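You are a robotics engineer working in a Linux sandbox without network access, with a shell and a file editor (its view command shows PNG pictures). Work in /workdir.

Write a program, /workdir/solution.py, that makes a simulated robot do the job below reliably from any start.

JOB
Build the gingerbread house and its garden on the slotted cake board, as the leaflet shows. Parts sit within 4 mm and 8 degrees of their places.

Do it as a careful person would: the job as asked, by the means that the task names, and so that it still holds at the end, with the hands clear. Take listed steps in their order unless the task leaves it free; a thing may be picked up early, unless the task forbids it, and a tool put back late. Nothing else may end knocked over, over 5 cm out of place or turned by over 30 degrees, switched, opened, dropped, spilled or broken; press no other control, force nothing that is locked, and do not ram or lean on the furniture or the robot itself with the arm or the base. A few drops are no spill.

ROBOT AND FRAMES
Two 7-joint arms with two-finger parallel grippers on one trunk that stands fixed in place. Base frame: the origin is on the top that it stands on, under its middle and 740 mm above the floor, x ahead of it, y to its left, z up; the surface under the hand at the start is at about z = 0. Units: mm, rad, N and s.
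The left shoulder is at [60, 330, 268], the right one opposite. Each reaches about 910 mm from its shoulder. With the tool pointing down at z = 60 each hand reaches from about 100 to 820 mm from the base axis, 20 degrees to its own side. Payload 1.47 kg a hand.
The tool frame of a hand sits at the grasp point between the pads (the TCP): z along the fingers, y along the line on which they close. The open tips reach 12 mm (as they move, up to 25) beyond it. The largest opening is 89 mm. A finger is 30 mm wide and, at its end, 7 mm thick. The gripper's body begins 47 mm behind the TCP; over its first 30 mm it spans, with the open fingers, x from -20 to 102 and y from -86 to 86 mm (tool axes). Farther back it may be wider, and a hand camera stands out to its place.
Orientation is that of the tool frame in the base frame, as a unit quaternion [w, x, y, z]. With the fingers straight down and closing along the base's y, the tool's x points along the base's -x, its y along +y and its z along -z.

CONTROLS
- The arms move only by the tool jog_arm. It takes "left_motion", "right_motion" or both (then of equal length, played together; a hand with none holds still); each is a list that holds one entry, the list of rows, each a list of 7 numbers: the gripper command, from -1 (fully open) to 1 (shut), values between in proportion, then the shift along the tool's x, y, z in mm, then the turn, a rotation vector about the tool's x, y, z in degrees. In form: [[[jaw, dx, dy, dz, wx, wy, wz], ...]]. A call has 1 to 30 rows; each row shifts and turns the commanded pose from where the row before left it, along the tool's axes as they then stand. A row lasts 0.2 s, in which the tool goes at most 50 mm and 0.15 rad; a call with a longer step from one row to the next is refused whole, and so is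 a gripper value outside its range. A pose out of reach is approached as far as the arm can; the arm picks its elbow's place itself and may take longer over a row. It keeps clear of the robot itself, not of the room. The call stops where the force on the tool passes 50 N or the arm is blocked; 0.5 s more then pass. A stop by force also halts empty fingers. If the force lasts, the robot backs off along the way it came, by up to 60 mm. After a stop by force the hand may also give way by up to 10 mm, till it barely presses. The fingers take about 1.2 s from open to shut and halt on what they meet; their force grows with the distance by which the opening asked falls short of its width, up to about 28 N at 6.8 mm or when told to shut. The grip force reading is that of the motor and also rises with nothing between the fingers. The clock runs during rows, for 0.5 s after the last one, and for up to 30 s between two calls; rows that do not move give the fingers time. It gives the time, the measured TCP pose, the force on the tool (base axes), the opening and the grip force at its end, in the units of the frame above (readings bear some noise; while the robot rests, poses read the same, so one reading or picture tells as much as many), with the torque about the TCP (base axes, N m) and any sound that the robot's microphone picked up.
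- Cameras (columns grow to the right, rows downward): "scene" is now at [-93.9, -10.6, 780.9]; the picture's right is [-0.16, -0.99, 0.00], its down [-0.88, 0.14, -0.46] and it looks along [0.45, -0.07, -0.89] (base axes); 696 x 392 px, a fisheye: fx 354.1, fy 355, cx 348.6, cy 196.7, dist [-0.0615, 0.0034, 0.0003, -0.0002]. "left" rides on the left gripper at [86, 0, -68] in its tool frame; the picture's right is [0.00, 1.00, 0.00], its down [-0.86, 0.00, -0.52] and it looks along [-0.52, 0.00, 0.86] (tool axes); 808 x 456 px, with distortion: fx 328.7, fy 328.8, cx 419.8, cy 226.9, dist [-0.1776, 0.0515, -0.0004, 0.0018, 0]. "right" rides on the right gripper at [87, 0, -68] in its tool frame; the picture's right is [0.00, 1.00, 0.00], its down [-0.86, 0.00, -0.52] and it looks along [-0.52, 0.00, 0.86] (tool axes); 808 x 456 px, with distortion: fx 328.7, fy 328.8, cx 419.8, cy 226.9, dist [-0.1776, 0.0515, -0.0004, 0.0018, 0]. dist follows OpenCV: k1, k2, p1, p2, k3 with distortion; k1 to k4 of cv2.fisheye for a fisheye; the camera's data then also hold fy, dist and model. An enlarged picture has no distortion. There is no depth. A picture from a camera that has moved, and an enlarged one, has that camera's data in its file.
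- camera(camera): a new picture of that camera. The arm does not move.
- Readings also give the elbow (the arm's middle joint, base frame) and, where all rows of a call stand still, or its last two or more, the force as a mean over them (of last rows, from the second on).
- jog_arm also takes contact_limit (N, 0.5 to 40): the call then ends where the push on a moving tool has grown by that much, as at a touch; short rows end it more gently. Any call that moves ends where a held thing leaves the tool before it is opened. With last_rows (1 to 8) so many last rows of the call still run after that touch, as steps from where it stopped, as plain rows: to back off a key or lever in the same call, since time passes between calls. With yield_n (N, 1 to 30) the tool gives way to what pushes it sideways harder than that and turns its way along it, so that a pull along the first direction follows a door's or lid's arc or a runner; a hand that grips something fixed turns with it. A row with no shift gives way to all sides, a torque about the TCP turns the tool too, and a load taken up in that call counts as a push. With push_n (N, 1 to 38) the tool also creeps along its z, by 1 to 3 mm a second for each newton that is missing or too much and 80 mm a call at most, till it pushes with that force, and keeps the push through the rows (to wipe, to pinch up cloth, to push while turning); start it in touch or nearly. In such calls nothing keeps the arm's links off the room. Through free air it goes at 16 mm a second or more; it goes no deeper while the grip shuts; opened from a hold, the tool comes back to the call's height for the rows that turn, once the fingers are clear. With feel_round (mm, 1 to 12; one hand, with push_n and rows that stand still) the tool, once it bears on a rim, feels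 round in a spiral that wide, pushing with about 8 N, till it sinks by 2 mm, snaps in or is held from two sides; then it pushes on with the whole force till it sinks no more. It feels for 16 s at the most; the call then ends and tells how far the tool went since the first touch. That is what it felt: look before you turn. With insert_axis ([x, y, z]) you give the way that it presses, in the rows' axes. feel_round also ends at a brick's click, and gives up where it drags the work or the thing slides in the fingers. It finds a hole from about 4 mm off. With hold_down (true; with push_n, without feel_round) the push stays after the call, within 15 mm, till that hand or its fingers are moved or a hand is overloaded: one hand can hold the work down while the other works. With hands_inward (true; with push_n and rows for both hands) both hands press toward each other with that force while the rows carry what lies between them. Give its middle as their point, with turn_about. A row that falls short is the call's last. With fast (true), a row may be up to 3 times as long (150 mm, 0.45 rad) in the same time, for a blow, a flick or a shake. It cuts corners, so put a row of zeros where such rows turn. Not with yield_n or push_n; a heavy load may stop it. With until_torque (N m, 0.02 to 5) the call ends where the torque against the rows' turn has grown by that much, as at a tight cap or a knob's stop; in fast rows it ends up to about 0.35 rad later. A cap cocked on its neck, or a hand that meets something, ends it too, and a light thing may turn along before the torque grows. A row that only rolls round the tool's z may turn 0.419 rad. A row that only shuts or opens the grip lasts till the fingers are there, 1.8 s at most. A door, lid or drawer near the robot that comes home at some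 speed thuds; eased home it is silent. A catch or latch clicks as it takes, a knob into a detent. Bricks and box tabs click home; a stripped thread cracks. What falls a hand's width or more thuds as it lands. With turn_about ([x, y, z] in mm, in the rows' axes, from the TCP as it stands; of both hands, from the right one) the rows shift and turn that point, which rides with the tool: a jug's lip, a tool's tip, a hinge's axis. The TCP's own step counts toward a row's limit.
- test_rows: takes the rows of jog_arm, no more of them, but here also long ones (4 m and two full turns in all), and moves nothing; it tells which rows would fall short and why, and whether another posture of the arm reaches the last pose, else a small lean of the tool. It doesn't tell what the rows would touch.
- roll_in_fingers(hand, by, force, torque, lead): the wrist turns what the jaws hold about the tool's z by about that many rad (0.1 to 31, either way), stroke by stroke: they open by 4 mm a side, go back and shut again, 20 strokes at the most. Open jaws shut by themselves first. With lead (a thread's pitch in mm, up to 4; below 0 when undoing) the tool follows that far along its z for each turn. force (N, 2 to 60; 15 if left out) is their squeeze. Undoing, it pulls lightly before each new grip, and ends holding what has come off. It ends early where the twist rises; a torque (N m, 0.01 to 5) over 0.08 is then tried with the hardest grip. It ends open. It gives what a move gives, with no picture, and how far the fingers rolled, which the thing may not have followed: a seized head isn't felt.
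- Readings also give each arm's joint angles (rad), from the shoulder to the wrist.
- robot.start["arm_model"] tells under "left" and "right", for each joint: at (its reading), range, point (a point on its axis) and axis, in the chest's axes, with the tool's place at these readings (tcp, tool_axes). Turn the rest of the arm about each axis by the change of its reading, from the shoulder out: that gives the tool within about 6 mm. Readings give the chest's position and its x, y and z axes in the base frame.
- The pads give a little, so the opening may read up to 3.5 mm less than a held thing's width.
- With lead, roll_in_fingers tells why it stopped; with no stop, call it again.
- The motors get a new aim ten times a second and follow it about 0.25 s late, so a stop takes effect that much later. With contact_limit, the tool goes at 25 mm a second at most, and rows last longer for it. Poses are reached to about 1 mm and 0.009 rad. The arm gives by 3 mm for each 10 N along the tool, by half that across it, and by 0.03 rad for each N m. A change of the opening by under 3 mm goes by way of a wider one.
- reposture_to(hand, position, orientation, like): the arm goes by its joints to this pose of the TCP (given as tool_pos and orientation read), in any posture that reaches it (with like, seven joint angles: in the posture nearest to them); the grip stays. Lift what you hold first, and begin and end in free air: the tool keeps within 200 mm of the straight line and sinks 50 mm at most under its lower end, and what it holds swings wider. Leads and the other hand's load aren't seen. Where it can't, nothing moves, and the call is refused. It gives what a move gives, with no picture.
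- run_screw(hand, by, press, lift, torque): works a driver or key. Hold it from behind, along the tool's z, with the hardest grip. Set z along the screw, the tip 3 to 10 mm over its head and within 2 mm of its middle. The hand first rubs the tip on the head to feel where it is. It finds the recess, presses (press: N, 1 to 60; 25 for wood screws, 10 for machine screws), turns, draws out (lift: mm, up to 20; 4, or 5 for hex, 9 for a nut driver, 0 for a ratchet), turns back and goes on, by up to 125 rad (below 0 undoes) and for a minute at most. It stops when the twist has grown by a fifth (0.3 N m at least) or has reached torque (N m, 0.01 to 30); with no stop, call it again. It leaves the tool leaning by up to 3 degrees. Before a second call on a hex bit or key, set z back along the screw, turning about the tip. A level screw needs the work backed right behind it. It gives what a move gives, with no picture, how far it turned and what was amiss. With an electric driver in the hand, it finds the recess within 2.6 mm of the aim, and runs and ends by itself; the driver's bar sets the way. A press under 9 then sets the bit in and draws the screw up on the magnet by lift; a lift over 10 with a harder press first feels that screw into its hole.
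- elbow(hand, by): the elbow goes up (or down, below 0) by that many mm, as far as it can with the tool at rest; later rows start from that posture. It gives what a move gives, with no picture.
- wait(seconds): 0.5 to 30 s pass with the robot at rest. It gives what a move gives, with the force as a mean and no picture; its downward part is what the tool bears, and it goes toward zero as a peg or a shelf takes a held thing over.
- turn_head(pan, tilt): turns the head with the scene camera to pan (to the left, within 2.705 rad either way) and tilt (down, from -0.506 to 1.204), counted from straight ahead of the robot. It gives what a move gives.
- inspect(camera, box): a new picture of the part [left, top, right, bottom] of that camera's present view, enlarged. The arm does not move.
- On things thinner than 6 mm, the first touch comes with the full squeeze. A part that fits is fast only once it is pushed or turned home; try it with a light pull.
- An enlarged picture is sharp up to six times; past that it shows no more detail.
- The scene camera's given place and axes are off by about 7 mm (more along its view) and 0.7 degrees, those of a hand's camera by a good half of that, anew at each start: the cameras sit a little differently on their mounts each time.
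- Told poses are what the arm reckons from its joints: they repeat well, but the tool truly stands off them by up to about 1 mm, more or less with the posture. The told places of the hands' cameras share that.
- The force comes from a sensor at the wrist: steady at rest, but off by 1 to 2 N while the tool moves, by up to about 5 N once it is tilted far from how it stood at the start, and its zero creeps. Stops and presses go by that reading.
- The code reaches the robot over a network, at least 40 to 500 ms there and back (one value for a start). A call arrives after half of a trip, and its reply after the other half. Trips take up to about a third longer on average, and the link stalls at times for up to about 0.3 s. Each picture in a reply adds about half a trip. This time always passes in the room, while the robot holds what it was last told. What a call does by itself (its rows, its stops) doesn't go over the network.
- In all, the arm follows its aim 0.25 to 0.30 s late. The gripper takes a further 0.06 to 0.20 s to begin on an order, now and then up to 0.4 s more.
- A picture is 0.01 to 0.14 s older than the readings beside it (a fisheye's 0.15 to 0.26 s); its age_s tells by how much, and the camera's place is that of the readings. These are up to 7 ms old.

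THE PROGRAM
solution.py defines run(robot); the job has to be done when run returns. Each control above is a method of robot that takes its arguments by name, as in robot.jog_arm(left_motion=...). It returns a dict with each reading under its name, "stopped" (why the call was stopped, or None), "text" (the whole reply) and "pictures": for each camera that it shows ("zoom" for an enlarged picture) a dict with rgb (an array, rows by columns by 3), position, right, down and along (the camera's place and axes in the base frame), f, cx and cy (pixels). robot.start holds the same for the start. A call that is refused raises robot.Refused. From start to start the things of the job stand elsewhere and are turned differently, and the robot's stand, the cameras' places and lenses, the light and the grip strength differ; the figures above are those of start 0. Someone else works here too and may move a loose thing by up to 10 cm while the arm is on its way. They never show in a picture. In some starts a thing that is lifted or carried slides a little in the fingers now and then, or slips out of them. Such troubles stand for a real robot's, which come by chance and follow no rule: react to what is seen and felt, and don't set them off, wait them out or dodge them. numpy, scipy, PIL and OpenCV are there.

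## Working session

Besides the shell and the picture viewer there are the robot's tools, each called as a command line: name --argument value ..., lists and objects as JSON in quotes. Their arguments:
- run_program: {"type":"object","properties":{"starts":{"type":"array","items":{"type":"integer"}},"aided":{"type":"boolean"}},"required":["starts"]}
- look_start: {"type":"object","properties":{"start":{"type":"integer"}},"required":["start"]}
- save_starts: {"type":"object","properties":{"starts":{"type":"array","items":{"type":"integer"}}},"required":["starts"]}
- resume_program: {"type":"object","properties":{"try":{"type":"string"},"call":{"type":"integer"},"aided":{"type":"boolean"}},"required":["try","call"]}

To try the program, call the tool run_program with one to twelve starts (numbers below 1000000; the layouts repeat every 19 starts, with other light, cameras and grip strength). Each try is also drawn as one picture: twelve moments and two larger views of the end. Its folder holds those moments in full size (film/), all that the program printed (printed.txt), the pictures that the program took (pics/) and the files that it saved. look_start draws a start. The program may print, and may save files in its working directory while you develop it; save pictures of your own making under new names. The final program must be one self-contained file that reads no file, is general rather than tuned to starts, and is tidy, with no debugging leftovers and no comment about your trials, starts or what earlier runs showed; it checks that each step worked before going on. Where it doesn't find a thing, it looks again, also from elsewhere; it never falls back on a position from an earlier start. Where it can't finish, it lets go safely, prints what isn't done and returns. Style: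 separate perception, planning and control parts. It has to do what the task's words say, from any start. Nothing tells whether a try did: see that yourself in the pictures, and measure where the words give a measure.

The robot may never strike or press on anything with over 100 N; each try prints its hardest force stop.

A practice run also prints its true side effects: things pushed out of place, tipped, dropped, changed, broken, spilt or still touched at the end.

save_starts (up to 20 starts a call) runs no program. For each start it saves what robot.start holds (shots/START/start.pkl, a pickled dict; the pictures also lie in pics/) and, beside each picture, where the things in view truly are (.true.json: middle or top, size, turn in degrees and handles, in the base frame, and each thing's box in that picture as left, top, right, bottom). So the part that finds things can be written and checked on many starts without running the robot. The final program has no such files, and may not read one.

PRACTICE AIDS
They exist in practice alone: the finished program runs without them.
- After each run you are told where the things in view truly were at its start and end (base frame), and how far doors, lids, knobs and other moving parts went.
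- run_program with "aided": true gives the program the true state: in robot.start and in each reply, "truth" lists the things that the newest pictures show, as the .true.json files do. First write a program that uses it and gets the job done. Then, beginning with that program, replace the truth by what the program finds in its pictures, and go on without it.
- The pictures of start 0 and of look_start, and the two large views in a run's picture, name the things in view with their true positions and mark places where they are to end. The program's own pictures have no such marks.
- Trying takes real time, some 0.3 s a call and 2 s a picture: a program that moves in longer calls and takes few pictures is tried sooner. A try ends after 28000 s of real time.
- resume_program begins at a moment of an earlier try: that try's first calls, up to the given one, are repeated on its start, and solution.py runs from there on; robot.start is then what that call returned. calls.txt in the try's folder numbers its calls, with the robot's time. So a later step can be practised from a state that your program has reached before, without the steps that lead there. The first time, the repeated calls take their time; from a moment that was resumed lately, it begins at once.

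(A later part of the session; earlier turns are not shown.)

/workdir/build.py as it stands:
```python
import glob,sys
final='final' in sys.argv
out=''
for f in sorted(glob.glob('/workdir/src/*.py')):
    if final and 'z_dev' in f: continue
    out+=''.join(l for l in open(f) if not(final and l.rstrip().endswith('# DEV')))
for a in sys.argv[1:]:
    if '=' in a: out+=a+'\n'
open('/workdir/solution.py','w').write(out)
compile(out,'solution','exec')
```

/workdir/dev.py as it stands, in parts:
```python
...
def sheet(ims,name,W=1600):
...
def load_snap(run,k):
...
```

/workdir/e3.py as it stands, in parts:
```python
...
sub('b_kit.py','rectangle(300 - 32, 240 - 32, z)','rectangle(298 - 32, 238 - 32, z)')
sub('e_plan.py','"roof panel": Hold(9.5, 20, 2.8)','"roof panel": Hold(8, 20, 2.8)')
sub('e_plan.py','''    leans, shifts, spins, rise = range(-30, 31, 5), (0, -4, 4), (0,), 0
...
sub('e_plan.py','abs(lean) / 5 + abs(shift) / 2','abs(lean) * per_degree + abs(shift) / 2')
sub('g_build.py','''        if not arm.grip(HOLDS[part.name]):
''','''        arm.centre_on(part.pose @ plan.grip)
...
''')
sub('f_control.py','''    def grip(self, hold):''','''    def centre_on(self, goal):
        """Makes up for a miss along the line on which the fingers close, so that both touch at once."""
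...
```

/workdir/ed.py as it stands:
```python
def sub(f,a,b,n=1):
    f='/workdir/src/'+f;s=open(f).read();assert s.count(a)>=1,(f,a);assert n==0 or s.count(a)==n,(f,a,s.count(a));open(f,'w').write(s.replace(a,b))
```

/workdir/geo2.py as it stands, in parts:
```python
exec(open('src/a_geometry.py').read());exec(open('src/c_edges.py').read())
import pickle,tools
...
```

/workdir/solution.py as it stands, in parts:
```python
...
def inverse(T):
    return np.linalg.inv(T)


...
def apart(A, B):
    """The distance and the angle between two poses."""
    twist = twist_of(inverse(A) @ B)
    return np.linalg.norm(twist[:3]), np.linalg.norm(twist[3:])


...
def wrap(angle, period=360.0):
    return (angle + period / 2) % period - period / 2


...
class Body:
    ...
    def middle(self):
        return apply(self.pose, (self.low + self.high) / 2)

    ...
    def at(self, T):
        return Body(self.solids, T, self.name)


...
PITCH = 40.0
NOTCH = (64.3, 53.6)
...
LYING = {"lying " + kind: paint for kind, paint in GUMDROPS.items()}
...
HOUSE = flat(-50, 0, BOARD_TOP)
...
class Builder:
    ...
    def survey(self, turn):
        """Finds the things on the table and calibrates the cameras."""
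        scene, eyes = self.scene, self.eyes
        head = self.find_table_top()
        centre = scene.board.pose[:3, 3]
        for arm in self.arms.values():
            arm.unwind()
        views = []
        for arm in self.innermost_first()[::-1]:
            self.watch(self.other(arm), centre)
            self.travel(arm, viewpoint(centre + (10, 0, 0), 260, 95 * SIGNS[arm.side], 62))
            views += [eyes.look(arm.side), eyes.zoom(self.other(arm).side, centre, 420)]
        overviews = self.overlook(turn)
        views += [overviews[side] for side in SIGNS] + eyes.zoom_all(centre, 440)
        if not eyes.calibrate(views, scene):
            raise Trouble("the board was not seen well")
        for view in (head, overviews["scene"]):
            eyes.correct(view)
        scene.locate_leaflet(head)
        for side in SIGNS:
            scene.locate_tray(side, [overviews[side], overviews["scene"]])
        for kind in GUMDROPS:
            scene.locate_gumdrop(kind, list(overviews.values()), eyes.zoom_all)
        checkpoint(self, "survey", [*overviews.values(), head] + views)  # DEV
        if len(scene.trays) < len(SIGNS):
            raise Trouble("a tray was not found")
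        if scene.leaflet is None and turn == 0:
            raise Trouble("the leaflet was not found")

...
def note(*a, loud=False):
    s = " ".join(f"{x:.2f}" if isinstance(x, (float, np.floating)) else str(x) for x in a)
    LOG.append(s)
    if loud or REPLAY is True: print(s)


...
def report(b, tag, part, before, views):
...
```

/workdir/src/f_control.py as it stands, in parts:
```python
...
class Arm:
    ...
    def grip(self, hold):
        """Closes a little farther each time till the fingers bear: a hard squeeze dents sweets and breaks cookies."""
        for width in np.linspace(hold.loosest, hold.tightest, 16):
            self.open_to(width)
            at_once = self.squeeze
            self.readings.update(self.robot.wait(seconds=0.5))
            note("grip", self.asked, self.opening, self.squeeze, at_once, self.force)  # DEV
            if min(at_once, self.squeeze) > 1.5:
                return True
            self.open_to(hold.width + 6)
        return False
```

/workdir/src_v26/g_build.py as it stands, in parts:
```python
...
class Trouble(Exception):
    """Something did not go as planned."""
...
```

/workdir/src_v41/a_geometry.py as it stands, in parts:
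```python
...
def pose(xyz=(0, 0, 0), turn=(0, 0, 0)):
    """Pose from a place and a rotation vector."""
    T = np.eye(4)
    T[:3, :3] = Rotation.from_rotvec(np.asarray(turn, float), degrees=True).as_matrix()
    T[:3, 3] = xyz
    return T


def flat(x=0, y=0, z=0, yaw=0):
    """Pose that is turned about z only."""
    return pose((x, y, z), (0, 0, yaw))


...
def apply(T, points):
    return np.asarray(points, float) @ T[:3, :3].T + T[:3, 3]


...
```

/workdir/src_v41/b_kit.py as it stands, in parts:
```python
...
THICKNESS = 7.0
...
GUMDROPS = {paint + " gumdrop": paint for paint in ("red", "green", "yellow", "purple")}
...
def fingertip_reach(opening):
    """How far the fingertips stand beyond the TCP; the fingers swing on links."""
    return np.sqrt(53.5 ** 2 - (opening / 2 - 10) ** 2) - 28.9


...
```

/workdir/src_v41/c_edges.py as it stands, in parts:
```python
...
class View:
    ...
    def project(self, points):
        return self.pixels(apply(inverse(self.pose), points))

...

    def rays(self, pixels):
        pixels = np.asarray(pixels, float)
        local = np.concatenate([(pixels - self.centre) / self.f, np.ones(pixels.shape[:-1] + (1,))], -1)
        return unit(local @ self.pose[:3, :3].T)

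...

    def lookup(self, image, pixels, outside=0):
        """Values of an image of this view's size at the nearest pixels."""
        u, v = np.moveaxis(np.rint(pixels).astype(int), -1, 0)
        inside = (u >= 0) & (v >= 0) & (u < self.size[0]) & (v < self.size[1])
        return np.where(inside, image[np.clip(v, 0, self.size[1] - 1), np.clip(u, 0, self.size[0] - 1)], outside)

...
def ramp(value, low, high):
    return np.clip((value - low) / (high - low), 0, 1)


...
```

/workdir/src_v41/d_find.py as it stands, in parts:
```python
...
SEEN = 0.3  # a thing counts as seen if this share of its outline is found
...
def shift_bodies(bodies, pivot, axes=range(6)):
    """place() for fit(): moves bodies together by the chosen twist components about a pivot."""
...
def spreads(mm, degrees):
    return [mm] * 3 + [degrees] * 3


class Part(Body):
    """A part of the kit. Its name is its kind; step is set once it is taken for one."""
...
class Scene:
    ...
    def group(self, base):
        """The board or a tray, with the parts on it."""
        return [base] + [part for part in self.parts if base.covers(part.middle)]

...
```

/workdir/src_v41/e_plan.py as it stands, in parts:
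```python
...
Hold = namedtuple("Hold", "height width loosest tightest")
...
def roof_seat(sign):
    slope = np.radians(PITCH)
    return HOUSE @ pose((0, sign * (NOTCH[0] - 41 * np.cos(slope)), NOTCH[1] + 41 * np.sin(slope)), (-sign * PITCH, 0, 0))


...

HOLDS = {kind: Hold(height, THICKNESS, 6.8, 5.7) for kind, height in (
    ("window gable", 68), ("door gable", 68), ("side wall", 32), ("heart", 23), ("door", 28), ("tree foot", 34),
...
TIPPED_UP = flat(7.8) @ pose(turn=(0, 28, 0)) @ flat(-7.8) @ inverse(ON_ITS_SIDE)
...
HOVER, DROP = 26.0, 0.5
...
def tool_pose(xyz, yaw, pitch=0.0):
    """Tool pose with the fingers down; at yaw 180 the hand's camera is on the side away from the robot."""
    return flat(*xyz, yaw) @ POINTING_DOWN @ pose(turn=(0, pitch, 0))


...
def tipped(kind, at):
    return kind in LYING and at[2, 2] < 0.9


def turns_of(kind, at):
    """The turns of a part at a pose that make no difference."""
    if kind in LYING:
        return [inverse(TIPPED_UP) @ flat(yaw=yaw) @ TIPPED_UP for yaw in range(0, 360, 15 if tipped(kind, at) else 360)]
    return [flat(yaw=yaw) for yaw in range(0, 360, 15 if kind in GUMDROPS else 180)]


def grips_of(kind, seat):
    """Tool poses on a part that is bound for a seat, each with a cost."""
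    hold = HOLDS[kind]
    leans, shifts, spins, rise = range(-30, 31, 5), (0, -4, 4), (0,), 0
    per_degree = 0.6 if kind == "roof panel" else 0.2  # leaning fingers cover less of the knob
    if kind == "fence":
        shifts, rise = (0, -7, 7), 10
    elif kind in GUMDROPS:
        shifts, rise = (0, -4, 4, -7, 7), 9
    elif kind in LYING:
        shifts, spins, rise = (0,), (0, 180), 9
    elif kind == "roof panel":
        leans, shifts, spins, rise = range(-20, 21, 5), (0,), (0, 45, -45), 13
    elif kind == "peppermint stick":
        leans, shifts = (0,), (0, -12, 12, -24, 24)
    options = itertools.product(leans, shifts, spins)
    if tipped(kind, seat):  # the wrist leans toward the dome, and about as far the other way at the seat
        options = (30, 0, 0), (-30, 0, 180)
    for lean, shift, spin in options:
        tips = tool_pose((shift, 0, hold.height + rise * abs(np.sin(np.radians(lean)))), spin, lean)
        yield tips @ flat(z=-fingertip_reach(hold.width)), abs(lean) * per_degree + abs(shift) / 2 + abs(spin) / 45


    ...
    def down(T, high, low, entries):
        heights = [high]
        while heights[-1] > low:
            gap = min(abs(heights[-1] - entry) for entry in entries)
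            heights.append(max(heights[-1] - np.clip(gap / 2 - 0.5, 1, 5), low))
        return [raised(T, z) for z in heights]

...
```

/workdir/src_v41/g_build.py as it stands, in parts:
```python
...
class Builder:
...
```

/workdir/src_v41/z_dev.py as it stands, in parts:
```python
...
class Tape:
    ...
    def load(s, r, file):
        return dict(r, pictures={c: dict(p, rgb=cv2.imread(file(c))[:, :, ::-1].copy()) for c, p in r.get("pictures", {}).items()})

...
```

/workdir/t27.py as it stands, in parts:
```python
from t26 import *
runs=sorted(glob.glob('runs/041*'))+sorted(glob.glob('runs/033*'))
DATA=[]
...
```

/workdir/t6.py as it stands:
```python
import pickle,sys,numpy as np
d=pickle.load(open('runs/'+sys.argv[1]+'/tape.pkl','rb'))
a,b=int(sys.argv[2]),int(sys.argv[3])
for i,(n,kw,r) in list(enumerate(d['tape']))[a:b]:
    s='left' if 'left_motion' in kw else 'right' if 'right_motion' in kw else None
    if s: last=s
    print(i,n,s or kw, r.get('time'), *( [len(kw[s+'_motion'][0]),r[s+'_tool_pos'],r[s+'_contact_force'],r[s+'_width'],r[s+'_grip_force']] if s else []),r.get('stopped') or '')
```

```bash
cd /workdir && python3 - <<'EOF'
import glob,re,numpy as np,collections
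D=collections.defaultdict(list);S=collections.defaultdict(list)
for run in sorted(glob.glob('runs/041*'))+glob.glob('runs/039*'):
    for l in open(run+'/log.txt'):
        if l.startswith('====='): kind=l[6:].rsplit(' ',1)[0]
        if l.startswith('plan'): op=float(l.split('open')[1].split()[0]);n=0;side=l.split()[1]
        if l.startswith('grip'):
            a=[float(x) for x in l.split()[1:5]];n+=1
            if n==1: D[kind if 'gum' not in kind else 'gum',op].append(a[2])
            if a[0]<7: S[(n,op if n==1 else 0)].append(a[2])
for k,v in sorted(D.items()): print(k,len(v),np.sort(v))
for k,v in sorted(S.items()): print(k,len(v),np.percentile(v,[10,50,90,100]))
EOF
```

```text
('door', 25.0) 11 [0.  0.  0.  0.1 0.1 0.1 0.1 0.1 0.1 0.1 2.4]
('door gable', 25.0) 11 [0.  0.  0.  0.  0.  0.1 0.1 0.1 0.1 0.1 0.2]
('fence', 25.0) 22 [0.  0.  0.  0.  0.  0.  0.  0.1 0.1 0.1 0.1 0.1 0.1 0.1 0.1 0.1 0.2 0.2
 1.6 2.4 2.5 2.9]
('gum', 27.5) 1 [0.5]
('gum', 35.5) 44 [0.  0.  0.1 0.1 0.1 0.2 0.3 0.4 0.4 0.5 0.5 0.5 0.6 0.6 0.6 0.6 0.6 0.7
 0.7 0.7 0.7 0.8 0.8 0.8 0.8 0.9 0.9 0.9 0.9 1.  1.1 1.1 1.1 1.1 1.1 1.2
 1.3 1.4 1.4 1.6 1.8 2.1 2.3 2.6]
('gum', 35.8) 2 [0.1 1. ]
('heart', 25.0) 11 [0.  0.  0.  0.1 0.1 0.6 1.  1.8 1.9 2.  2.9]
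('peppermint stick', 22.0) 1 [1.7]
('peppermint stick', 30.0) 10 [0.6 0.7 0.9 1.  1.1 1.2 1.5 1.7 2.  2.1]
('roof panel', 38.0) 23 [3.6 4.1 4.4 4.5 4.7 4.8 4.8 4.9 4.9 4.9 5.1 5.3 5.3 5.4 5.5 5.8 6.  6.
 6.1 7.2 7.5 7.8 8.4]
('side wall', 25.0) 22 [ 0.   0.   0.   0.   0.   0.   0.   0.   0.   0.   0.   0.1  0.1  0.1
  0.1  0.1  0.1  0.1  0.1  0.3  0.5 17.3]
('tree foot', 17.0) 11 [0.  0.1 0.1 0.1 0.1 0.2 0.6 0.6 1.7 1.9 2.2]
('tree foot', 25.0) 11 [0.  1.8 2.4 2.4 2.4 2.5 2.6 2.7 2.9 3.  3. ]
('tree top', 25.0) 22 [0.  0.  0.  0.1 0.1 0.1 0.1 0.1 0.1 0.2 0.2 1.5 1.7 1.8 1.9 2.  2.1 2.1
 2.2 2.4 2.5 2.5]
('window gable', 25.0) 11 [0.  0.  0.1 0.4 0.8 1.5 1.5 1.9 2.1 2.2 2.4]
(1, 17.0) 11 [0.1 0.2 1.9 2.2]
(1, 25.0) 121 [ 0.   0.1  2.4 17.3]
(2, 0) 98 [0.   0.1  1.59 3.1 ]
(3, 0) 88 [0.1 0.9 2.  3.5]
(4, 0) 69 [0.3 1.6 2.5 3.3]
(5, 0) 42 [0.61 1.85 2.5  3.  ]
(6, 0) 18 [0.74 2.   2.63 3.  ]
(7, 0) 7 [0.66 1.6  2.82 3.  ]
(8, 0) 3 [1.26 1.5  1.98 2.1 ]
(9, 0) 2 [2.31 2.35 2.39 2.4 ]
```

```bash
cd /workdir && python3 - <<'EOF'
import pickle
d=pickle.load(open('runs/041_start250/tape.pkl','rb'));print(d['snaps'][32]['calls'],d['snaps'][33]['tag'])
EOF
python3 t6.py 041_start250 240 250 | cut -c1-220; awk -v pat="purple" '/^=====/{on=($0~pat)} on' runs/041_start237/log.txt | grep "^grip\|^down\|^aside\|^pre\|^plan\|^held" | cut -c1-150
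```

```text
233 trouble7
240 camera {'camera': 'right'} None 
241 camera {'camera': 'scene'} None 
242 jog_arm right 315.5 1 [625.7, -229.0, 50.0] [0.0, -0.1, -0.2] 29.3 0.0 
243 jog_arm right 316.9 3 [625.2, -228.7, 98.0] [-0.1, -0.1, -0.1] 29.3 0.0 
244 jog_arm right 318.9 6 [596.5, -224.9, 328.0] [-0.1, 0.0, 0.0] 88.9 0.0 
245 jog_arm left 322.0 12 [599.3, 213.9, 328.1] [0.2, 0.5, -0.2] 88.9 0.0 
246 camera {'camera': 'left'} None 
247 camera {'camera': 'right'} None 
248 inspect {'camera': 'scene', 'box': [96, 66, 452, 267]} None 
249 inspect {'camera': 'right', 'box': [204, 61, 634, 304]} None 
plan left grip [19.29  0.   30.79  0.   30.    0.  ] open 35.50 cost 21.10
pre#91 [ 0.36 -0.13  0.01 -0.    0.   -0.  ] agree [(0.83, 17)] 
down None [0.13 0.09 0.44] [-0.6 -1.   0.3]
pre#92 [ 0.13 -0.14  0.02 -0.    0.    0.  ] agree [(0.84, 19)] 
aside -0.01
grip 16.55 16.80 0.00 0.00 [-0.5 -0.8  0.3]
grip 16.42 16.80 0.00 0.10 [-0.4 -0.6  0.4]
grip 16.29 15.80 0.10 0.30 [-0.6 -0.4  0.4]
grip 16.16 15.80 0.40 0.10 [-0.6 -0.5  0.5]
grip 16.03 15.80 0.10 0.10 [-0.6 -0.6  0.3]
grip 15.90 15.80 0.10 0.00 [-0.5 -0.5  0.2]
grip 15.77 15.80 0.10 0.10 [-0.4 -0.6  0.5]
grip 15.64 15.80 0.00 0.10 [-0.5 -0.4  0.5]
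grip 15.51 15.80 1.60 1.80 [-0.4 -0.5  0.1]
held#93 [ 0.2  -0.11 -0.63 -0.02  0.26  0.01] agree [(0.81, 15), (0.86, 22), (0.91, 37)] 
held#94 [-1.37 -0.15  0.61 -0.07  3.94  0.03] agree [(0.61, 17), (0.76, 11), (0.84, 26)] 
```

```bash
cd /workdir && python3 t6.py 041_start250 230 240 | cut -c1-220; python3 - <<'EOF'
import pickle
d=pickle.load(open('runs/041_start250/tape.pkl','rb'))
for i in range(232,239):
    n,kw,r=d['tape'][i];print(i,n,r.get('right_width'),r.get('right_grip_force'),r.get('right_contact_force'),kw.get('right_motion',[[[0]]])[0][0][0])
EOF
```

```text
230 jog_arm right 304.7 1 [625.6, -229.0, 59.8] [-0.2, 0.1, 0.0] 38.0 0.0 
231 jog_arm right 306.4 5 [625.8, -229.8, 37.9] [0.0, 0.1, 0.2] 38.0 0.0 
232 camera {'camera': 'right'} None 
233 jog_arm right 307.7 1 [625.6, -228.6, 38.2] [-0.2, -0.2, 0.2] 38.0 0.0 
234 jog_arm right 308.6 1 [625.8, -229.7, 37.8] [-0.3, 0.0, 0.1] 38.0 0.1 
235 jog_arm right 309.6 1 [625.9, -228.7, 38.1] [0.0, -0.1, 0.0] 38.0 0.1 
236 jog_arm right 311.0 1 [626.0, -228.3, 38.5] [0.3, 0.8, 1.8] 19.4 4.1 
237 wait {'seconds': 0.5} 312.2 
238 jog_arm right 313.5 3 [625.8, -228.9, 50.2] [0.0, 0.0, 0.1] 19.8 0.0 
239 camera {'camera': 'left'} None 
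232 camera None None None 0
233 jog_arm 38.0 0.0 [-0.2, -0.2, 0.2] 0.1451068616422948
234 jog_arm 38.0 0.1 [-0.3, 0.0, 0.1] 0.1451068616422948
235 jog_arm 38.0 0.1 [0.0, -0.1, 0.0] 0.1451068616422948
236 jog_arm 19.4 4.1 [0.3, 0.8, 1.8] 0.6130483689538808
237 wait 19.4 4.8 [0.4, 1.0, 2.1] 0
238 jog_arm 19.8 0.0 [0.0, 0.0, 0.1] 0.6130483689538808
```

```bash
cd /workdir && python3 - <<'EOF'
from ed import sub
sub('e_plan.py','Hold(height, THICKNESS, 6.8, 5.7)','Hold(height, THICKNESS, 7.0, 5.7)')
sub('f_control.py','hold.tightest, 16)','hold.tightest, 18)')
sub('e_plan.py','''        tips = tool_pose((shift, 0, hold.height + rise * abs(np.sin(np.radians(lean)))), spin, lean)
        yield tips @ flat(z=-fingertip_reach(hold.width)), abs(lean) * per_degree + abs(shift) / 2 + abs(spin) / 45
''','''        height = hold.height + rise * abs(np.sin(np.radians(lean)))
        cost = abs(lean) * per_degree + abs(shift) / 2 + abs(spin) / 45
        if kind in GUMDROPS:  # the pads should reach down past the dome
            cost += 10 * max(height + shift * np.tan(np.radians(lean)) - 11, 0)
        yield tool_pose((shift, 0, height), spin, lean) @ flat(z=-fingertip_reach(hold.width)), cost
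''')
EOF
python3 - <<'EOF'
from dev import *
ims=[]
for run in sorted(glob.glob('runs/041*'))+sorted(glob.glob('runs/033*'))+sorted(glob.glob('runs/026*')):
    sc,vs,tag=load_snap(run,0);v=vs[0]
    S=sc.leaflet.pose@pose((92,0,0),(0,-25,0))
    y,z=np.meshgrid(np.arange(95,215,0.6),np.arange(110,0,-0.6))
    P=apply(S,np.stack([np.full_like(y,2),y,z],-1));u=v.project(P).astype(np.float32)
    im=cv2.remap(v.raw,u[...,0],u[...,1],cv2.INTER_CUBIC);cv2.putText(im,run[14:]+' L%d'%(int(run[14:])%19),(2,12),0,.45,(255,0,0),1);ims.append(im)
sheet(ims,'s',1620)
EOF
```

```text
(no output)
```

View /workdir/v/s.png

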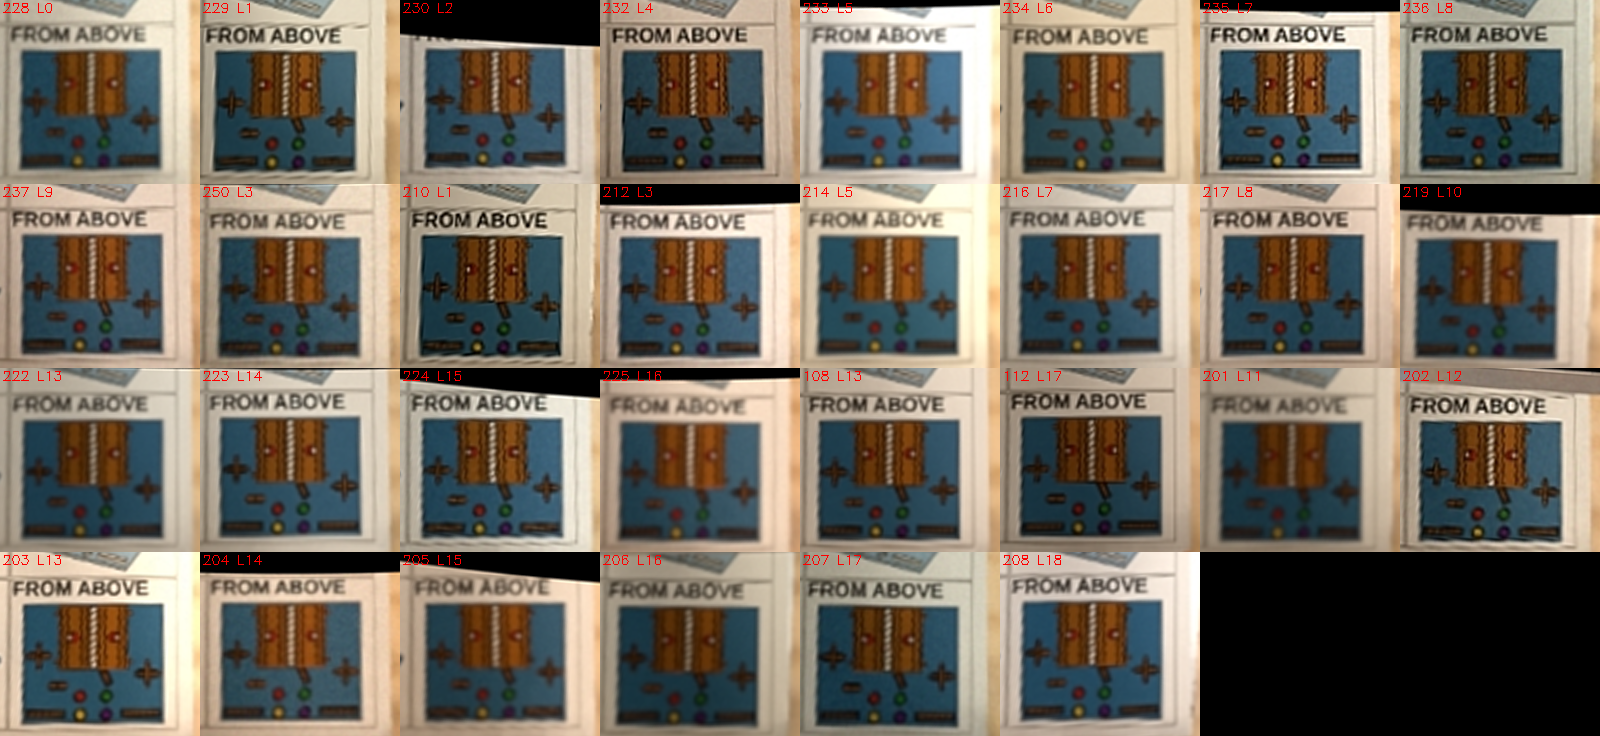

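```bash
cd /workdir && for r in runs/*; do [ -f $r/log.txt ] && awk -v r=${r#runs/} '/^=====/{k=$2" "$3} /^RETRY/{printf "%s %s: %s\n", r,k,substr($0,7)} /^stock/{printf "%s    %s\n", r, substr($0,1,60)} /BOARD SLID/{print r, $0}' $r/log.txt; done | grep -v "^039\|^040" | cut -c1-110 | tail -70; ls runs | cut -c1-3 | uniq -c | awk '$1>1{printf "%s:%s ",$2,$1}'
```

```text
015_start0 BOARD SLID [-0.38 -2.07  0.    0.    0.   -0.11]
022_start10 door 223.10: it is not where it was
022_start10    stock#29 [ 0.2  -0.46 -0.33 -1.39 -0.16  0.01] agree [(0.89,
022_start10 tree top: it is not where it was
022_start10    stock#63 [ 0.38  1.6  -0.59  0.53 -0.04  2.7 ] agree [(0.76,
022_start10 yellow gumdrop: it is not where it was
022_start10 yellow gumdrop: it is not where it was
022_start6 heart 177.60: it is not where it was
022_start6    stock#24 [ 0.77 -0.36  0.   -0.59 -0.66 -0.73] agree [(0.84,
022_start8 door 207.20: it is not where it was
022_start8    stock#30 [ 0.7   1.03 -0.07  0.07  0.13 -0.74] agree [(1.0, 
023_start107 fence 551.20: it is not where it was
023_start107    stock#72 [-0.75 -1.57 -0.32 -0.12 -0.39 -0.48] agree [(0.93,
023_start108 yellow gumdrop: it is not where it was
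023_start108 yellow gumdrop: it is not where it was
023_start108 yellow gumdrop: it is not where it was
023_start108 yellow gumdrop: it is not where it was
023_start112 yellow gumdrop: it is not where it was
023_start112 yellow gumdrop: it is not where it was
023_start112 yellow gumdrop: it is not where it was
023_start112 yellow gumdrop: it is not where it was
026_start108 red gumdrop: it slipped out
026_start112 red gumdrop: it is not where it was
026_start201 green gumdrop: it is not where it was
026_start203 roof panel: the right arm did not get through (stopped in row 10 (right hand): the held thing lef
026_start203    stock#34 [ -43.55    6.91 -170.08   -2.1   -61.87 -167.57] a
026_start203 roof panel: the right arm did not get through (stopped in row 11 (right hand): the held thing lef
026_start203    stock#38 [ -20.08   68.73 -183.73   -2.8    50.47  169.83] a
026_start203 roof panel: the fingers closed on nothing
026_start203    stock#42 [ 0.07  0.17 -0.37 -0.12 -0.15  0.09] agree [(0.79,
026_start203 roof panel: the fingers closed on nothing
026_start203    stock#46 [ 0.03 -0.2  -0.33 -0.77 -0.23  0.17] agree [(0.84,
026_start205 fence 467.90: the left arm did not get through (None)
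026_start205    stock#69 [ 0.9   0.6  -6.77  6.46 -0.74 -1.07] agree [(0.79,
026_start205 fence 467.90: it did not come along
026_start205    stock#73 [ 0.25 -0.3  -8.15  0.86  2.69 -0.31] agree [(0.85,
026_start205 fence 467.90: it is not where it was
026_start205    stock#76 [ 2.47  0.46 -2.92 -3.5  -0.91  1.48] agree [(0.82,
026_start205 fence 467.90: the fingers met something
026_start205    stock#79 [-1.33  0.32  1.13  2.04  1.35 -0.35] agree [(0.95,
026_start206 red gumdrop: the left arm did not get through (stopped in row 21 (left hand): the arm was blocked
026_start206 red gumdrop: the left arm did not get through (stopped in row 11 (left hand): the arm was blocked
026_start206 red gumdrop: the left arm did not get through (stopped in row 10 (left hand): the arm was blocked
026_start206 red gumdrop: the left arm did not get through (stopped in row 11 (left hand): the arm was blocked
026_start208 BOARD SLID [ 0.5  -2.17  0.    0.    0.    0.06]
026_start208 BOARD SLID [-0.55  2.31  0.    0.    0.   -0.03]
026_start208 red gumdrop: it is not where it was
033_start210 yellow gumdrop: the fingers closed on nothing
033_start210 yellow gumdrop: the fingers closed on nothing
033_start210 yellow gumdrop: the fingers closed on nothing
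033_start210 yellow gumdrop: the fingers closed on nothing
033_start212 roof panel: it is not where it was
033_start212    stock#37 [ -15.07  -80.74    0.35    0.56   -3.14 -175.82] a
033_start212 tree top: it was not seen in the hand
033_start212    stock#67 [ 6.11  1.04 -3.22  0.27  0.69  1.45] agree [(0.82,
033_start212 green gumdrop: it does not sit in its place
033_start216 yellow gumdrop: the fingers closed on nothing
033_start216 yellow gumdrop: it did not come along
033_start216 yellow gumdrop: it did not come along
033_start216 yellow gumdrop: it did not come along
033_start219 roof panel: the right arm did not get through (stopped in row 10 (right hand): the held thing lef
033_start219    stock#34 [ -34.42   88.21 -130.13   10.56    0.12 -178.81] a
033_start223 side wall: it slipped out
033_start223    stock#20 [ 4.56 -1.93 -1.25 -1.22 -0.11 -0.39] agree [(0.62,
041_start228 purple gumdrop: it is not where it was
041_start230 purple gumdrop: it does not sit in its place
041_start235 green gumdrop: it is not where it was
041_start250 roof panel: it did not come along
041_start250    stock#34 [ -1.67  -0.95 -11.15  -2.45  -0.54   0.65] agree [
041_start250 red gumdrop: it does not sit in its place
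009:3 010:4 011:2 012:3 013:4 014:2 015:4 019:8 022:4 023:8 025:2 026:10 033:10 041:10 
```

```bash
cd /workdir && python3 - <<'EOF'
from ed import sub
s=open('src/c_edges.py').read()
a=s.index('    def rays(self');b=s.index('    def lookup(self')
print(s[a:b]);open('src/c_edges.py','w').write(s[:a]+s[b:])
EOF
python3 build.py final && python3 - <<'EOF'
import re,ast
s=open('/workdir/solution.py').read()
t=ast.parse(s)
names=set()
for n in ast.walk(t):
    if isinstance(n,(ast.FunctionDef,ast.ClassDef)): names.add(n.name)
for n in t.body:
    if isinstance(n,ast.Assign):
        for x in ast.walk(n.targets[0]):
            if isinstance(x,ast.Name): names.add(x.id)
for n in sorted(names):
    if len(re.findall(r'\b'+n+r'\b',s))<2: print('unused',n)
for i,l in enumerate(s.split('\n'),1):
    if len(l)>120: print(i,len(l),l)
print(len(s.split('\n')),[w for w in ('note(','DEV','checkpoint','report(','truth','open(') if w in s])
EOF
python3 -m pyflakes solution.py 2>&1 | head
```

```text
    def rays(self, pixels):
        pixels = np.asarray(pixels, float)
        local = np.concatenate([(pixels - self.centre) / self.f, np.ones(pixels.shape[:-1] + (1,))], -1)
        return unit(local @ self.pose[:3, :3].T)

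    def on_level(self, pixels, z):
        """Where the rays through pixels meet the level z."""
        rays, eye = self.rays(pixels), self.pose[:3, 3]
        return eye + rays * (z - eye[2]) / np.minimum(rays[..., 2:], -1e-3)


370 124         return ramp(g - b - 1.6 * (r - g), 0.15, 0.45) * ramp(r - g - 0.04 * (g - b), 0.33, 0.22) * ramp(r - g, -0.2, -0.05)
646 121         scores[np.ix_(np.abs(wrap(yaws - yaws[k], 180)) < 15, np.linalg.norm(places - places[i], axis=1) < 10)] = -np.inf
783 125             part = Part("lying " + kind, flat(*part.middle[:2], ground, np.degrees(np.arctan2(axis[1], axis[0]))) @ flat(-3))
903 121         spread = np.concatenate([(30, 30, 6)] + [spreads(4, 0.5) if c in self.arms else spreads(8, 0.8) for c in cameras]
933 122     return HOUSE @ pose((0, sign * (NOTCH[0] - 41 * np.cos(slope)), NOTCH[1] + 41 * np.sin(slope)), (-sign * PITCH, 0, 0))
1054 128     links = [[(-half, 0, -70), (half, pad + y, z)] for half, y, z in ((9, 23, -17), (13, 30, -24), (13, 39, -30), (8, 50, -37))]
1088 121         return [inverse(TIPPED_UP) @ flat(yaw=yaw) @ TIPPED_UP for yaw in range(0, 360, 15 if tipped(kind, at) else 360)]
1195 122         return (down(seat @ flat(yaw=22), 60 + HOVER, 18, (0,)) + [seat @ flat(z=18, yaw=yaw) for yaw in range(18, 0, -3)]
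1521 121         if quality < SEEN or np.linalg.norm(part.middle - part.at(seat).middle) > 3.3 or apart(part.pose, seat)[1] > 5.2:
1667 []
python3.13: No module named pyflakes
```

```bash
cd /workdir && python3 - <<'EOF'
from ed import sub
sub('c_edges.py','''        return ramp(g - b - 1.6 * (r - g), 0.15, 0.45) * ramp(r - g - 0.04 * (g - b), 0.33, 0.22) * ramp(r - g, -0.2, -0.05)
''','''        return (ramp(g - b - 1.6 * (r - g), 0.15, 0.45) * ramp(r - g - 0.04 * (g - b), 0.33, 0.22)
                * ramp(r - g, -0.2, -0.05))
''')
sub('d_find.py','''        scores[np.ix_(np.abs(wrap(yaws - yaws[k], 180)) < 15, np.linalg.norm(places - places[i], axis=1) < 10)] = -np.inf
''','''        alike = np.ix_(np.abs(wrap(yaws - yaws[k], 180)) < 15, np.linalg.norm(places - places[i], axis=1) < 10)
        scores[alike] = -np.inf
''')
sub('d_find.py','''            part = Part("lying " + kind, flat(*part.middle[:2], ground, np.degrees(np.arctan2(axis[1], axis[0]))) @ flat(-3))
''','''            heading = np.degrees(np.arctan2(axis[1], axis[0]))
            part = Part("lying " + kind, flat(*part.middle[:2], ground, heading) @ flat(-3))
''')
sub('d_find.py','''        spread = np.concatenate([(30, 30, 6)] + [spreads(4, 0.5) if c in self.arms else spreads(8, 0.8) for c in cameras]
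                                + [spreads(0.5, 0.08)] * len(usable))
''','''        of_mounts = [spreads(4, 0.5) if camera in self.arms else spreads(8, 0.8) for camera in cameras]
        spread = np.concatenate([(30, 30, 6)] + of_mounts + [spreads(0.5, 0.08)] * len(usable))
''')
sub('e_plan.py','''    slope = np.radians(PITCH)
    return HOUSE @ pose((0, sign * (NOTCH[0] - 41 * np.cos(slope)), NOTCH[1] + 41 * np.sin(slope)), (-sign * PITCH, 0, 0))
''','''    """A roof panel lies on the gables' slopes, with its lower edge in their notches."""
    return HOUSE @ pose((0, sign * NOTCH[0], NOTCH[1]), (-sign * PITCH, 0, 0)) @ flat(y=-sign * 41)
''')
sub('e_plan.py','''    links = [[(-half, 0, -70), (half, pad + y, z)] for half, y, z in ((9, 23, -17), (13, 30, -24), (13, 39, -30), (8, 50, -37))]
''','''    links = [[(-half, 0, -70), (half, pad + y, z)]
             for half, y, z in ((9, 23, -17), (13, 30, -24), (13, 39, -30), (8, 50, -37))]
''')
sub('e_plan.py','''    if kind in LYING:
        return [inverse(TIPPED_UP) @ flat(yaw=yaw) @ TIPPED_UP for yaw in range(0, 360, 15 if tipped(kind, at) else 360)]
''','''    if tipped(kind, at):
        return [inverse(TIPPED_UP) @ flat(yaw=yaw) @ TIPPED_UP for yaw in range(0, 360, 15)]
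    if kind in LYING:
        return [np.eye(4)]
''')
sub('e_plan.py','''        return (down(seat @ flat(yaw=22), 60 + HOVER, 18, (0,)) + [seat @ flat(z=18, yaw=yaw) for yaw in range(18, 0, -3)]
                + down(seat, 18, DROP, (step.entry,)))
''','''        squaring = [seat @ flat(z=18, yaw=yaw) for yaw in range(18, 0, -3)]
        return down(seat @ flat(yaw=22), 60 + HOVER, 18, (0,)) + squaring + down(seat, 18, DROP, (step.entry,))
''')
sub('g_build.py','''        if quality < SEEN or np.linalg.norm(part.middle - part.at(seat).middle) > 3.3 or apart(part.pose, seat)[1] > 5.2:
''','''        distance, angle = np.linalg.norm(part.middle - part.at(seat).middle), apart(part.pose, seat)[1]
        if quality < SEEN or distance > 3.3 or angle > 5.2:
''')
EOF
python3 - <<'EOF'
from dev import *
for sign in (1,-1):
    slope=np.radians(PITCH);print(np.abs(roof_seat(sign)-HOUSE @ pose((0, sign * (NOTCH[0] - 41 * np.cos(slope)), NOTCH[1] + 41 * np.sin(slope)), (-sign * PITCH, 0, 0))).max())
EOF
cat > x2.py <<'EOF'


_build = Builder.build
_seen = []
def _hook(self, step, turn):
    sc = self.scene
    if turn == 0:
        _seen.append(step)
        def shift(group, d):
            shift_bodies(group, group[0].pose)(np.array(d, float)); note("SHIFTED", d, loud=True)
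        if len(_seen) == 2: shift(sc.group(sc.trays["right"]), (40, -45, 0, 0, 0, 7))
        if len(_seen) == 3: shift(sc.group(sc.board), (-30, 35, 0, 0, 0, -6))
        if len(_seen) == 5: shift(sc.group(sc.trays["left"]), (-50, 60, 0, 0, 0, -10))
        if len(_seen) == 6: shift(sc.group(sc.board), (-60, -50, 0, 0, 0, 8))
        if len(_seen) == 8: raise Trouble("end of the experiment")
    if len(_seen) == 8: raise Trouble("end of the experiment")
    return _build(self, step, turn)
Builder.build = _hook
EOF
python3 build.py && cat x2.py >> solution.py
```

```text
1.4210854715202004e-14
1.4210854715202004e-14
```

run_program --starts '[238]' --aided true

```text
start 238: the program ran to its end; ended at 598 s after 379 calls; force stops 0; side effects: none; picture: runs/042_start238/film.png
truly, at the start (base frame, mm): slotted cake board middle [580.0, -25.0, 12.0], turned 91.0 degrees; gingerbread door gable middle [481.0, -304.0, 56.0], turned 90.0 degrees; gingerbread window gable middle [436.0, -304.0, 56.0], turned 90.0 degrees; gingerbread side wall middle [526.0, -360.0, 34.0], turned 90.0 degrees; gingerbread roof panel middle [627.0, -359.0, 15.0], turned 90.0 degrees; gingerbread tree foot middle [485.0, 205.0, 35.0], turned 90.0 degrees; gingerbread tree top middle [440.0, 205.0, 43.0], turned 90.0 degrees; gingerbread fence middle [530.0, 201.0, 23.0], turned 90.0 degrees; gingerbread side wall middle [526.0, -248.0, 34.0], turned 90.0 degrees; gingerbread roof panel middle [627.0, -247.0, 15.0], turned 90.0 degrees; gingerbread tree foot middle [485.0, 305.0, 35.0], turned 90.0 degrees; gingerbread tree top middle [440.0, 305.0, 43.0], turned 90.0 degrees; gingerbread fence middle [530.0, 309.0, 23.0], turned 90.0 degrees; gingerbread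 door middle [575.0, 205.0, 28.0], turned 90.0 degrees; gingerbread heart middle [575.0, 305.0, 27.0], turned 90.0 degrees; peppermint stick middle [623.0, 255.0, 17.0], turned 0.0 degrees
truly, at the end (base frame, mm): slotted cake board middle [579.0, -24.0, 12.0], turned 91.0 degrees; gingerbread door gable middle [576.0, -24.0, 64.0], turned 91.0 degrees; gingerbread window gable middle [483.0, -26.0, 64.0], turned 91.0 degrees; gingerbread side wall middle [529.0, 27.0, 42.0], turned -179.0 degrees; gingerbread roof panel middle [627.0, -359.0, 15.0], turned 90.0 degrees; gingerbread tree foot middle [485.0, 205.0, 35.0], turned 90.0 degrees; gingerbread tree top middle [440.0, 205.0, 43.0], turned 90.0 degrees; gingerbread fence middle [530.0, 201.0, 23.0], turned 90.0 degrees; gingerbread side wall middle [531.0, -77.0, 42.0], turned 1.0 degrees; gingerbread roof panel middle [529.0, 15.0, 101.0], turned 91.0 degrees; gingerbread tree foot middle [485.0, 305.0, 35.0], turned 90.0 degrees; gingerbread tree top middle [440.0, 305.0, 43.0], turned 90.0 degrees; gingerbread fence middle [530.0, 309.0, 23.0], turned 90.0 degrees; gingerbread door middle [605.0, 1.0, 36.0], turned -154.0 degrees; gingerbread heart middle [624.0, -93.0, 35.0], turned 91.0 degrees; peppermint stick middle [623.0, 255.0, 17.0], turned 0.0 degrees
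SHIFTED (40, -45, 0, 0, 0, 7)
RETRY it is not where it was
SHIFTED (-30, 35, 0, 0, 0, -6)
SHIFTED (-50, 60, 0, 0, 0, -10)
RETRY it is not where it was
SHIFTED (-60, -50, 0, 0, 0, 8)
RETRY it does not go into its seat
RETRY end of the experiment
RETRY end of the experiment
RETRY end of the experiment
RETRY end of the experiment
Stopped at the roof panel: end of the experiment. Not done: roof panel, peppermint stick, tree foot, tree foot, tree top, tree top, fence, fence, red gumdrop, green gumdrop, yellow gumdrop, purple gumdrop.
```

```bash
cd /workdir; awk '/^=====/{n++} n>=3 && n<=3 || n==6' runs/042_start238/log.txt | grep -v "^aside\|^grip\|guess\|other" | cut -c1-150
```

```text
===== side wall 187.60
SHIFTED (-30, 35, 0, 0, 0, -6)
plan right grip [-0.   0.  56.2  0.  -0.   0. ] open 25.00 cost 0.80
travel left [494.73 171.94 301.77] 270.00 miss [-0.23 -0.34 -0.17] 0.44 stretch 457.00 elbow [84.0, 346.9, 564.1] [ 0.86 -0.14 -0.58] None
travel right [ 525.92 -247.7   123.7 ] -89.69 miss [-0.72 -0.4  -0.3 ] 0.25 stretch 410.20 elbow [154.9, -320.9, 550.1] [-0.01  0.15  0.19] None
pre#15 [ 0.92 -0.59 -0.05  0.05 -0.03 -0.23] agree [(0.96, 195)] truth-est [ 0.7  0.6 -0.3] yaw -0.1 tilt 0
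down None [-0.09 -0.11 -0.95] [-0.3  0.2 -0.3]
pre#16 [ 0.11  0.15 -0.01 -0.01 -0.   -0.03] agree [(0.95, 107)] truth-est [ 0.5  0.7 -0.3] yaw -0.1 tilt 0
travel right [494.64 -37.22 153.16] -162.81 miss [ 0.36 -1.28  2.64] 0.42 stretch 467.14 elbow [170.9, -274.1, 537.8] [0.36 0.26 0.25] None
settle [580.62 -24.39] 1.13 0.53 from [548.88   9.94]
fits 0.05 drift [-0. -0.  0.  0. -0. -0.] w 7.10 3.60
held#17 [  6.4   -0.26   3.74   0.9  -10.51   0.14] agree [(0.72, 23), (0.56, 30), (0.9, 134)] truth-est [-1.1  0.2  1. ] yaw 0.9 tilt 10
travel right [529.14 -79.11 149.7 ] -157.01 miss [-0.34 -0.29  1.5 ] 0.34 stretch 426.67 elbow [156.0, -291.0, 547.2] [0.28 0.18 0.22] None
fits 0.78 drift [ 1.13  0.52 -0.1  -0.04 -0.02  0.02] w 6.80 2.50
held#18 [ 1.67  0.19  0.85 -0.39 -1.63 -0.56] agree [(0.83, 72), (0.87, 77), (0.93, 109)] truth-est [-0.9 -0.1  0.3] yaw 0.1 tilt 1
lower None [-0.31  0.49  0.54] [ 0.9 -2.4  0.3] w 7.10
fits 0.61 drift [ 1.61 -0.21 -0.08 -0.1  -0.01  0.02] w 7.10 2.40
held#19 [ 0.03  0.22  0.14 -0.05 -0.   -0.1 ] agree [(0.78, 12), (0.33, 0), (0.75, 10)] truth-est [-0.9 -0.1  0.6] yaw -0.0 tilt 1
fits 0.76 drift [ 1.27 -0.02  0.41 -0.02  0.01  0.04] w 15.60 0.00
placed#20 [ 0.    0.14 -0.13 -0.15  0.09 -0.09] agree [(0.93, 48), (0.9, 46), (0.93, 54)] truth-est [-0.6  0.1  0. ] yaw -0.0 tilt 0
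===== door 382.80
SHIFTED (-60, -50, 0, 0, 0, 8)
plan left grip [ -4.2    0.    51.84   0.   -10.     0.  ] open 25.00 cost 3.32
travel right [ 543.33 -287.52  301.77] -270.00 miss [-0.93  0.22 -0.57] 0.33 stretch 490.55 elbow [115.0, -330.9, 560.0] [ 0.16  0.01 -0.19] None
travel left [576.74 200.24 110.84] 89.82 miss [ 0.76 -0.34  0.56] 0.41 stretch 477.37 elbow [197.0, 240.8, 516.9] [ 0.72  0.42 -0.46] None
travel right [ 543.33 -243.43  301.77] -270.00 miss [0.47 0.43 0.13] 0.18 stretch 490.06 elbow [117.9, -324.9, 559.8] [ 0.21  0.02 -0.14] None
pre#33 [ 0.15  1.01  0.09 -0.11  0.04  1.07] agree [(0.58, 82)] truth-est [-0.7  0.4 -0.2] yaw -0.9 tilt 0
down None [-0.21  0.66  0.57] [0.2 0.3 0. ]
pre#34 [ 0.25 -0.04  0.14 -0.01  0.    0.01] agree [(0.6, 84)] truth-est [-0.7  0.1 -0.4] yaw -0.9 tilt 0
travel left [546.47 -44.62  99.57] 214.13 miss [ 0.53  0.22 -0.17] 0.08 stretch 558.63 elbow [205.0, 145.1, 450.0] [ 1.03  0.76 -0.61] None
fits 0.04 drift [ 0.  0. -0.  0. -0. -0.] w 6.80 2.20
held#35 [ 1.28 -0.14 -0.24  0.04 -0.3   0.05] agree [(0.09, 28), (0.75, 10), (0.66, 55)] truth-est [ 0.2  0.  -0.4] yaw -0.2 tilt 0
lower STOPPED [ 0.3  -0.39 10.56] [0.2 0.3 0.2] w 6.80
fits 0.04 drift [0. 0. 0. 0. 0. 0.] w 7.10 2.70
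held#36 [-0.16 -0.49  0.51 -0.23 -0.29  0.16] agree [(0.09, 27), (0.71, 11), (0.7, 54)] truth-est [ 0.5 -0.4 -0.3] yaw -0.3 tilt 1
lower STOPPED [ 0.59 -0.21 10.85] [-0.2  0.4  0.3] w 6.80
fits 0.05 drift [-0. -0. -0.  0.  0.  0.] w 6.80 2.10
held#37 [ 0.25  0.24 -0.02  0.03 -0.44  0.12] agree [(0.09, 28), (0.73, 9), (0.67, 54)] truth-est [-0.2 -0.2 -0.8] yaw -0.4 tilt 0
lower STOPPED [ 0.24 -0.   10.6 ] [0.2 0.5 0. ] w 7.10
fits 0.05 drift [-0. -0.  0.  0.  0.  0.] w 7.10 2.50
held#38 [ 0.26 -0.2   0.14 -0.07 -0.1   0.07] agree [(0.09, 28), (0.76, 11), (0.67, 54)] truth-est [-0.3 -0.6 -0.1] yaw -0.5 tilt 0
lower STOPPED [ 0.7   0.46 10.53] [0.1 0.5 0.3] w 7.10
fits 0.05 drift [ 0.  0.  0.  0. -0. -0.] w 6.80 2.40
held#39 [ 0.36 -0.03 -0.02 -0.02 -0.14  0.09] agree [(0.15, 27), (0.73, 9), (0.7, 55)] truth-est [-0.2  0.2 -0.2] yaw -0.1 tilt 0
lower STOPPED [ 0.23 -0.19 10.49] [-0.2  0.5  0.5] w 6.80
fits 0.05 drift [ 0.  0.  0.  0. -0.  0.] w 7.10 1.90
held#40 [-0.42 -0.11 -0.4  -0.01  0.27  0.05] agree [(0.17, 29), (0.69, 10), (0.66, 55)] truth-est [ 0.1 -0.4  0.3] yaw -1.1 tilt 0
lower STOPPED [ 0.16 -0.19 10.31] [ 0.1 -0.2  0.4] w 7.10
travel left [575.17 200.18  92.08] 90.34 miss [ 0.23 -0.28 -1.28] 0.52 stretch 472.35 elbow [205.0, 241.0, 513.1] [ 0.67  0.44 -0.41] None
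fits 0.15 drift [ 0. -0. -0. -0. -0. -0.] w 7.10 2.30
held#42 [-0.33  0.45  0.78  0.32  0.28 -0.05] agree [(0.68, 38), (0.91, 41), (0.91, 40)] truth-est [-0.5 -0.9  0.3] yaw -0.5 tilt 0
lower None [ 0.46 -0.26 -0.38] [-0.1 -0.3 -0.2] w 6.80
fits 0.18 drift [-0.  0. -0. -0.  0. -0.] w 6.80 2.70
held#43 [-0.2   0.02  0.11  0.04  0.24  0.08] agree [(0.5, 30), (0.58, 13), (0.82, 16)] truth-est [-1.2 -0.3 -0.5] yaw -0.7 tilt 0
RETRY it does not go into its seat
travel right [ 571.52 -295.56  328.05] -180.00 miss [0.48 0.56 0.45] 0.57 stretch 449.38 elbow [69.9, -334.8, 564.9] [ 0.23 -0.14 -0.14] None
travel left [571.52 144.44 328.05] 180.00 miss [-0.62  0.36  0.85] 0.48 stretch 479.93 elbow [103.1, 317.0, 561.9] [ 0.88 -0.03 -0.48] None
settle [580.09 -23.73] 1.13 0.87 from [521.62 -75.56]
settle [565.79 254.94] -0.13 0.82 from [566.91 254.48]
settle [ 561.23 -303.18] 0.23 0.85 from [ 561.99 -303.91]
candidate [576.09 205.74   4.3 ] 90 1.65
candidate [576.09 205.74   4.3 ] 108 1.59
candidate [579.09 202.74   4.3 ] 72 1.39
stock#44 [-0.34  0.05  0.57  0.16 -0.83 -2.4 ] agree [(0.86, 30), (0.9, 71)] truth-est [ 0.9 -0.1 -1. ] yaw 1.6 tilt 0
plan left grip [ -4.2    0.    51.84   0.   -10.     0.  ] open 25.00 cost 3.16
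travel right [ 605.59 -194.9   301.77] -270.00 miss [ 0.11 -0.1   0.43] 0.37 stretch 546.28 elbow [181.1, -306.0, 539.0] [ 0.25  0.25 -0.13] None
travel left [575.11 199.07 111.68] 88.36 miss [ 0.59 -0.77 -0.18] 0.36 stretch 476.34 elbow [197.0, 244.0, 518.2] [ 0.69  0.41 -0.42] None
pre#45 [-0.87 -0.21  0.06  0.31  0.03 -1.35] agree [(0.58, 84)] truth-est [ 0.6  0.8 -1.1] yaw 3.0 tilt 0
down None [-0.1   0.06  0.27] [-0.2  0.   0. ]
pre#46 [-0.42 -0.    0.04  0.01 -0.   -0.  ] agree [(0.51, 87)] truth-est [ 0.6  1.2 -1.1] yaw 3.0 tilt 0
travel left [609.11   3.5   99.28] 206.13 miss [-0.11  0.    1.02] 0.42 stretch 593.38 elbow [252.0, 162.0, 422.0] [ 0.83  0.88 -0.56] None
fits 0.84 drift [ 0.32 -0.15 -0.31  0.08  0.01  0.02] w 7.10 2.40
held#47 [ 1.4  -0.51 -1.5  -0.08  0.35 -0.04] agree [(0.76, 27), (0.38, 2), (0.94, 59)] truth-est [-0.1 -0.7 -0.6] yaw 0.0 tilt 0
lower None [0.21 0.12 0.29] [ 0.1  0.7 -0.4] w 7.10
fits 0.78 drift [ 0.05 -0.11 -0.35  0.08  0.04  0.02] w 7.10 2.50
held#48 [-0.07  0.1   0.32 -0.13 -0.03 -0.03] agree [(0.66, 29), (0.33, 0), (0.81, 30)] truth-est [-0.9 -0.7 -0. ] yaw 0.1 tilt 0
fits 0.87 drift [ 0.37 -0.07 -0.45  0.06 -0.01  0.02] w 16.00 0.10
placed#49 [ 0.17  0.88  0.33  0.65 -0.29 -0.86] agree [(0.55, 70), (0.33, 0), (0.89, 70)] truth-est [-0.8 -0.2 -0.2] yaw 0.7 tilt 0
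```

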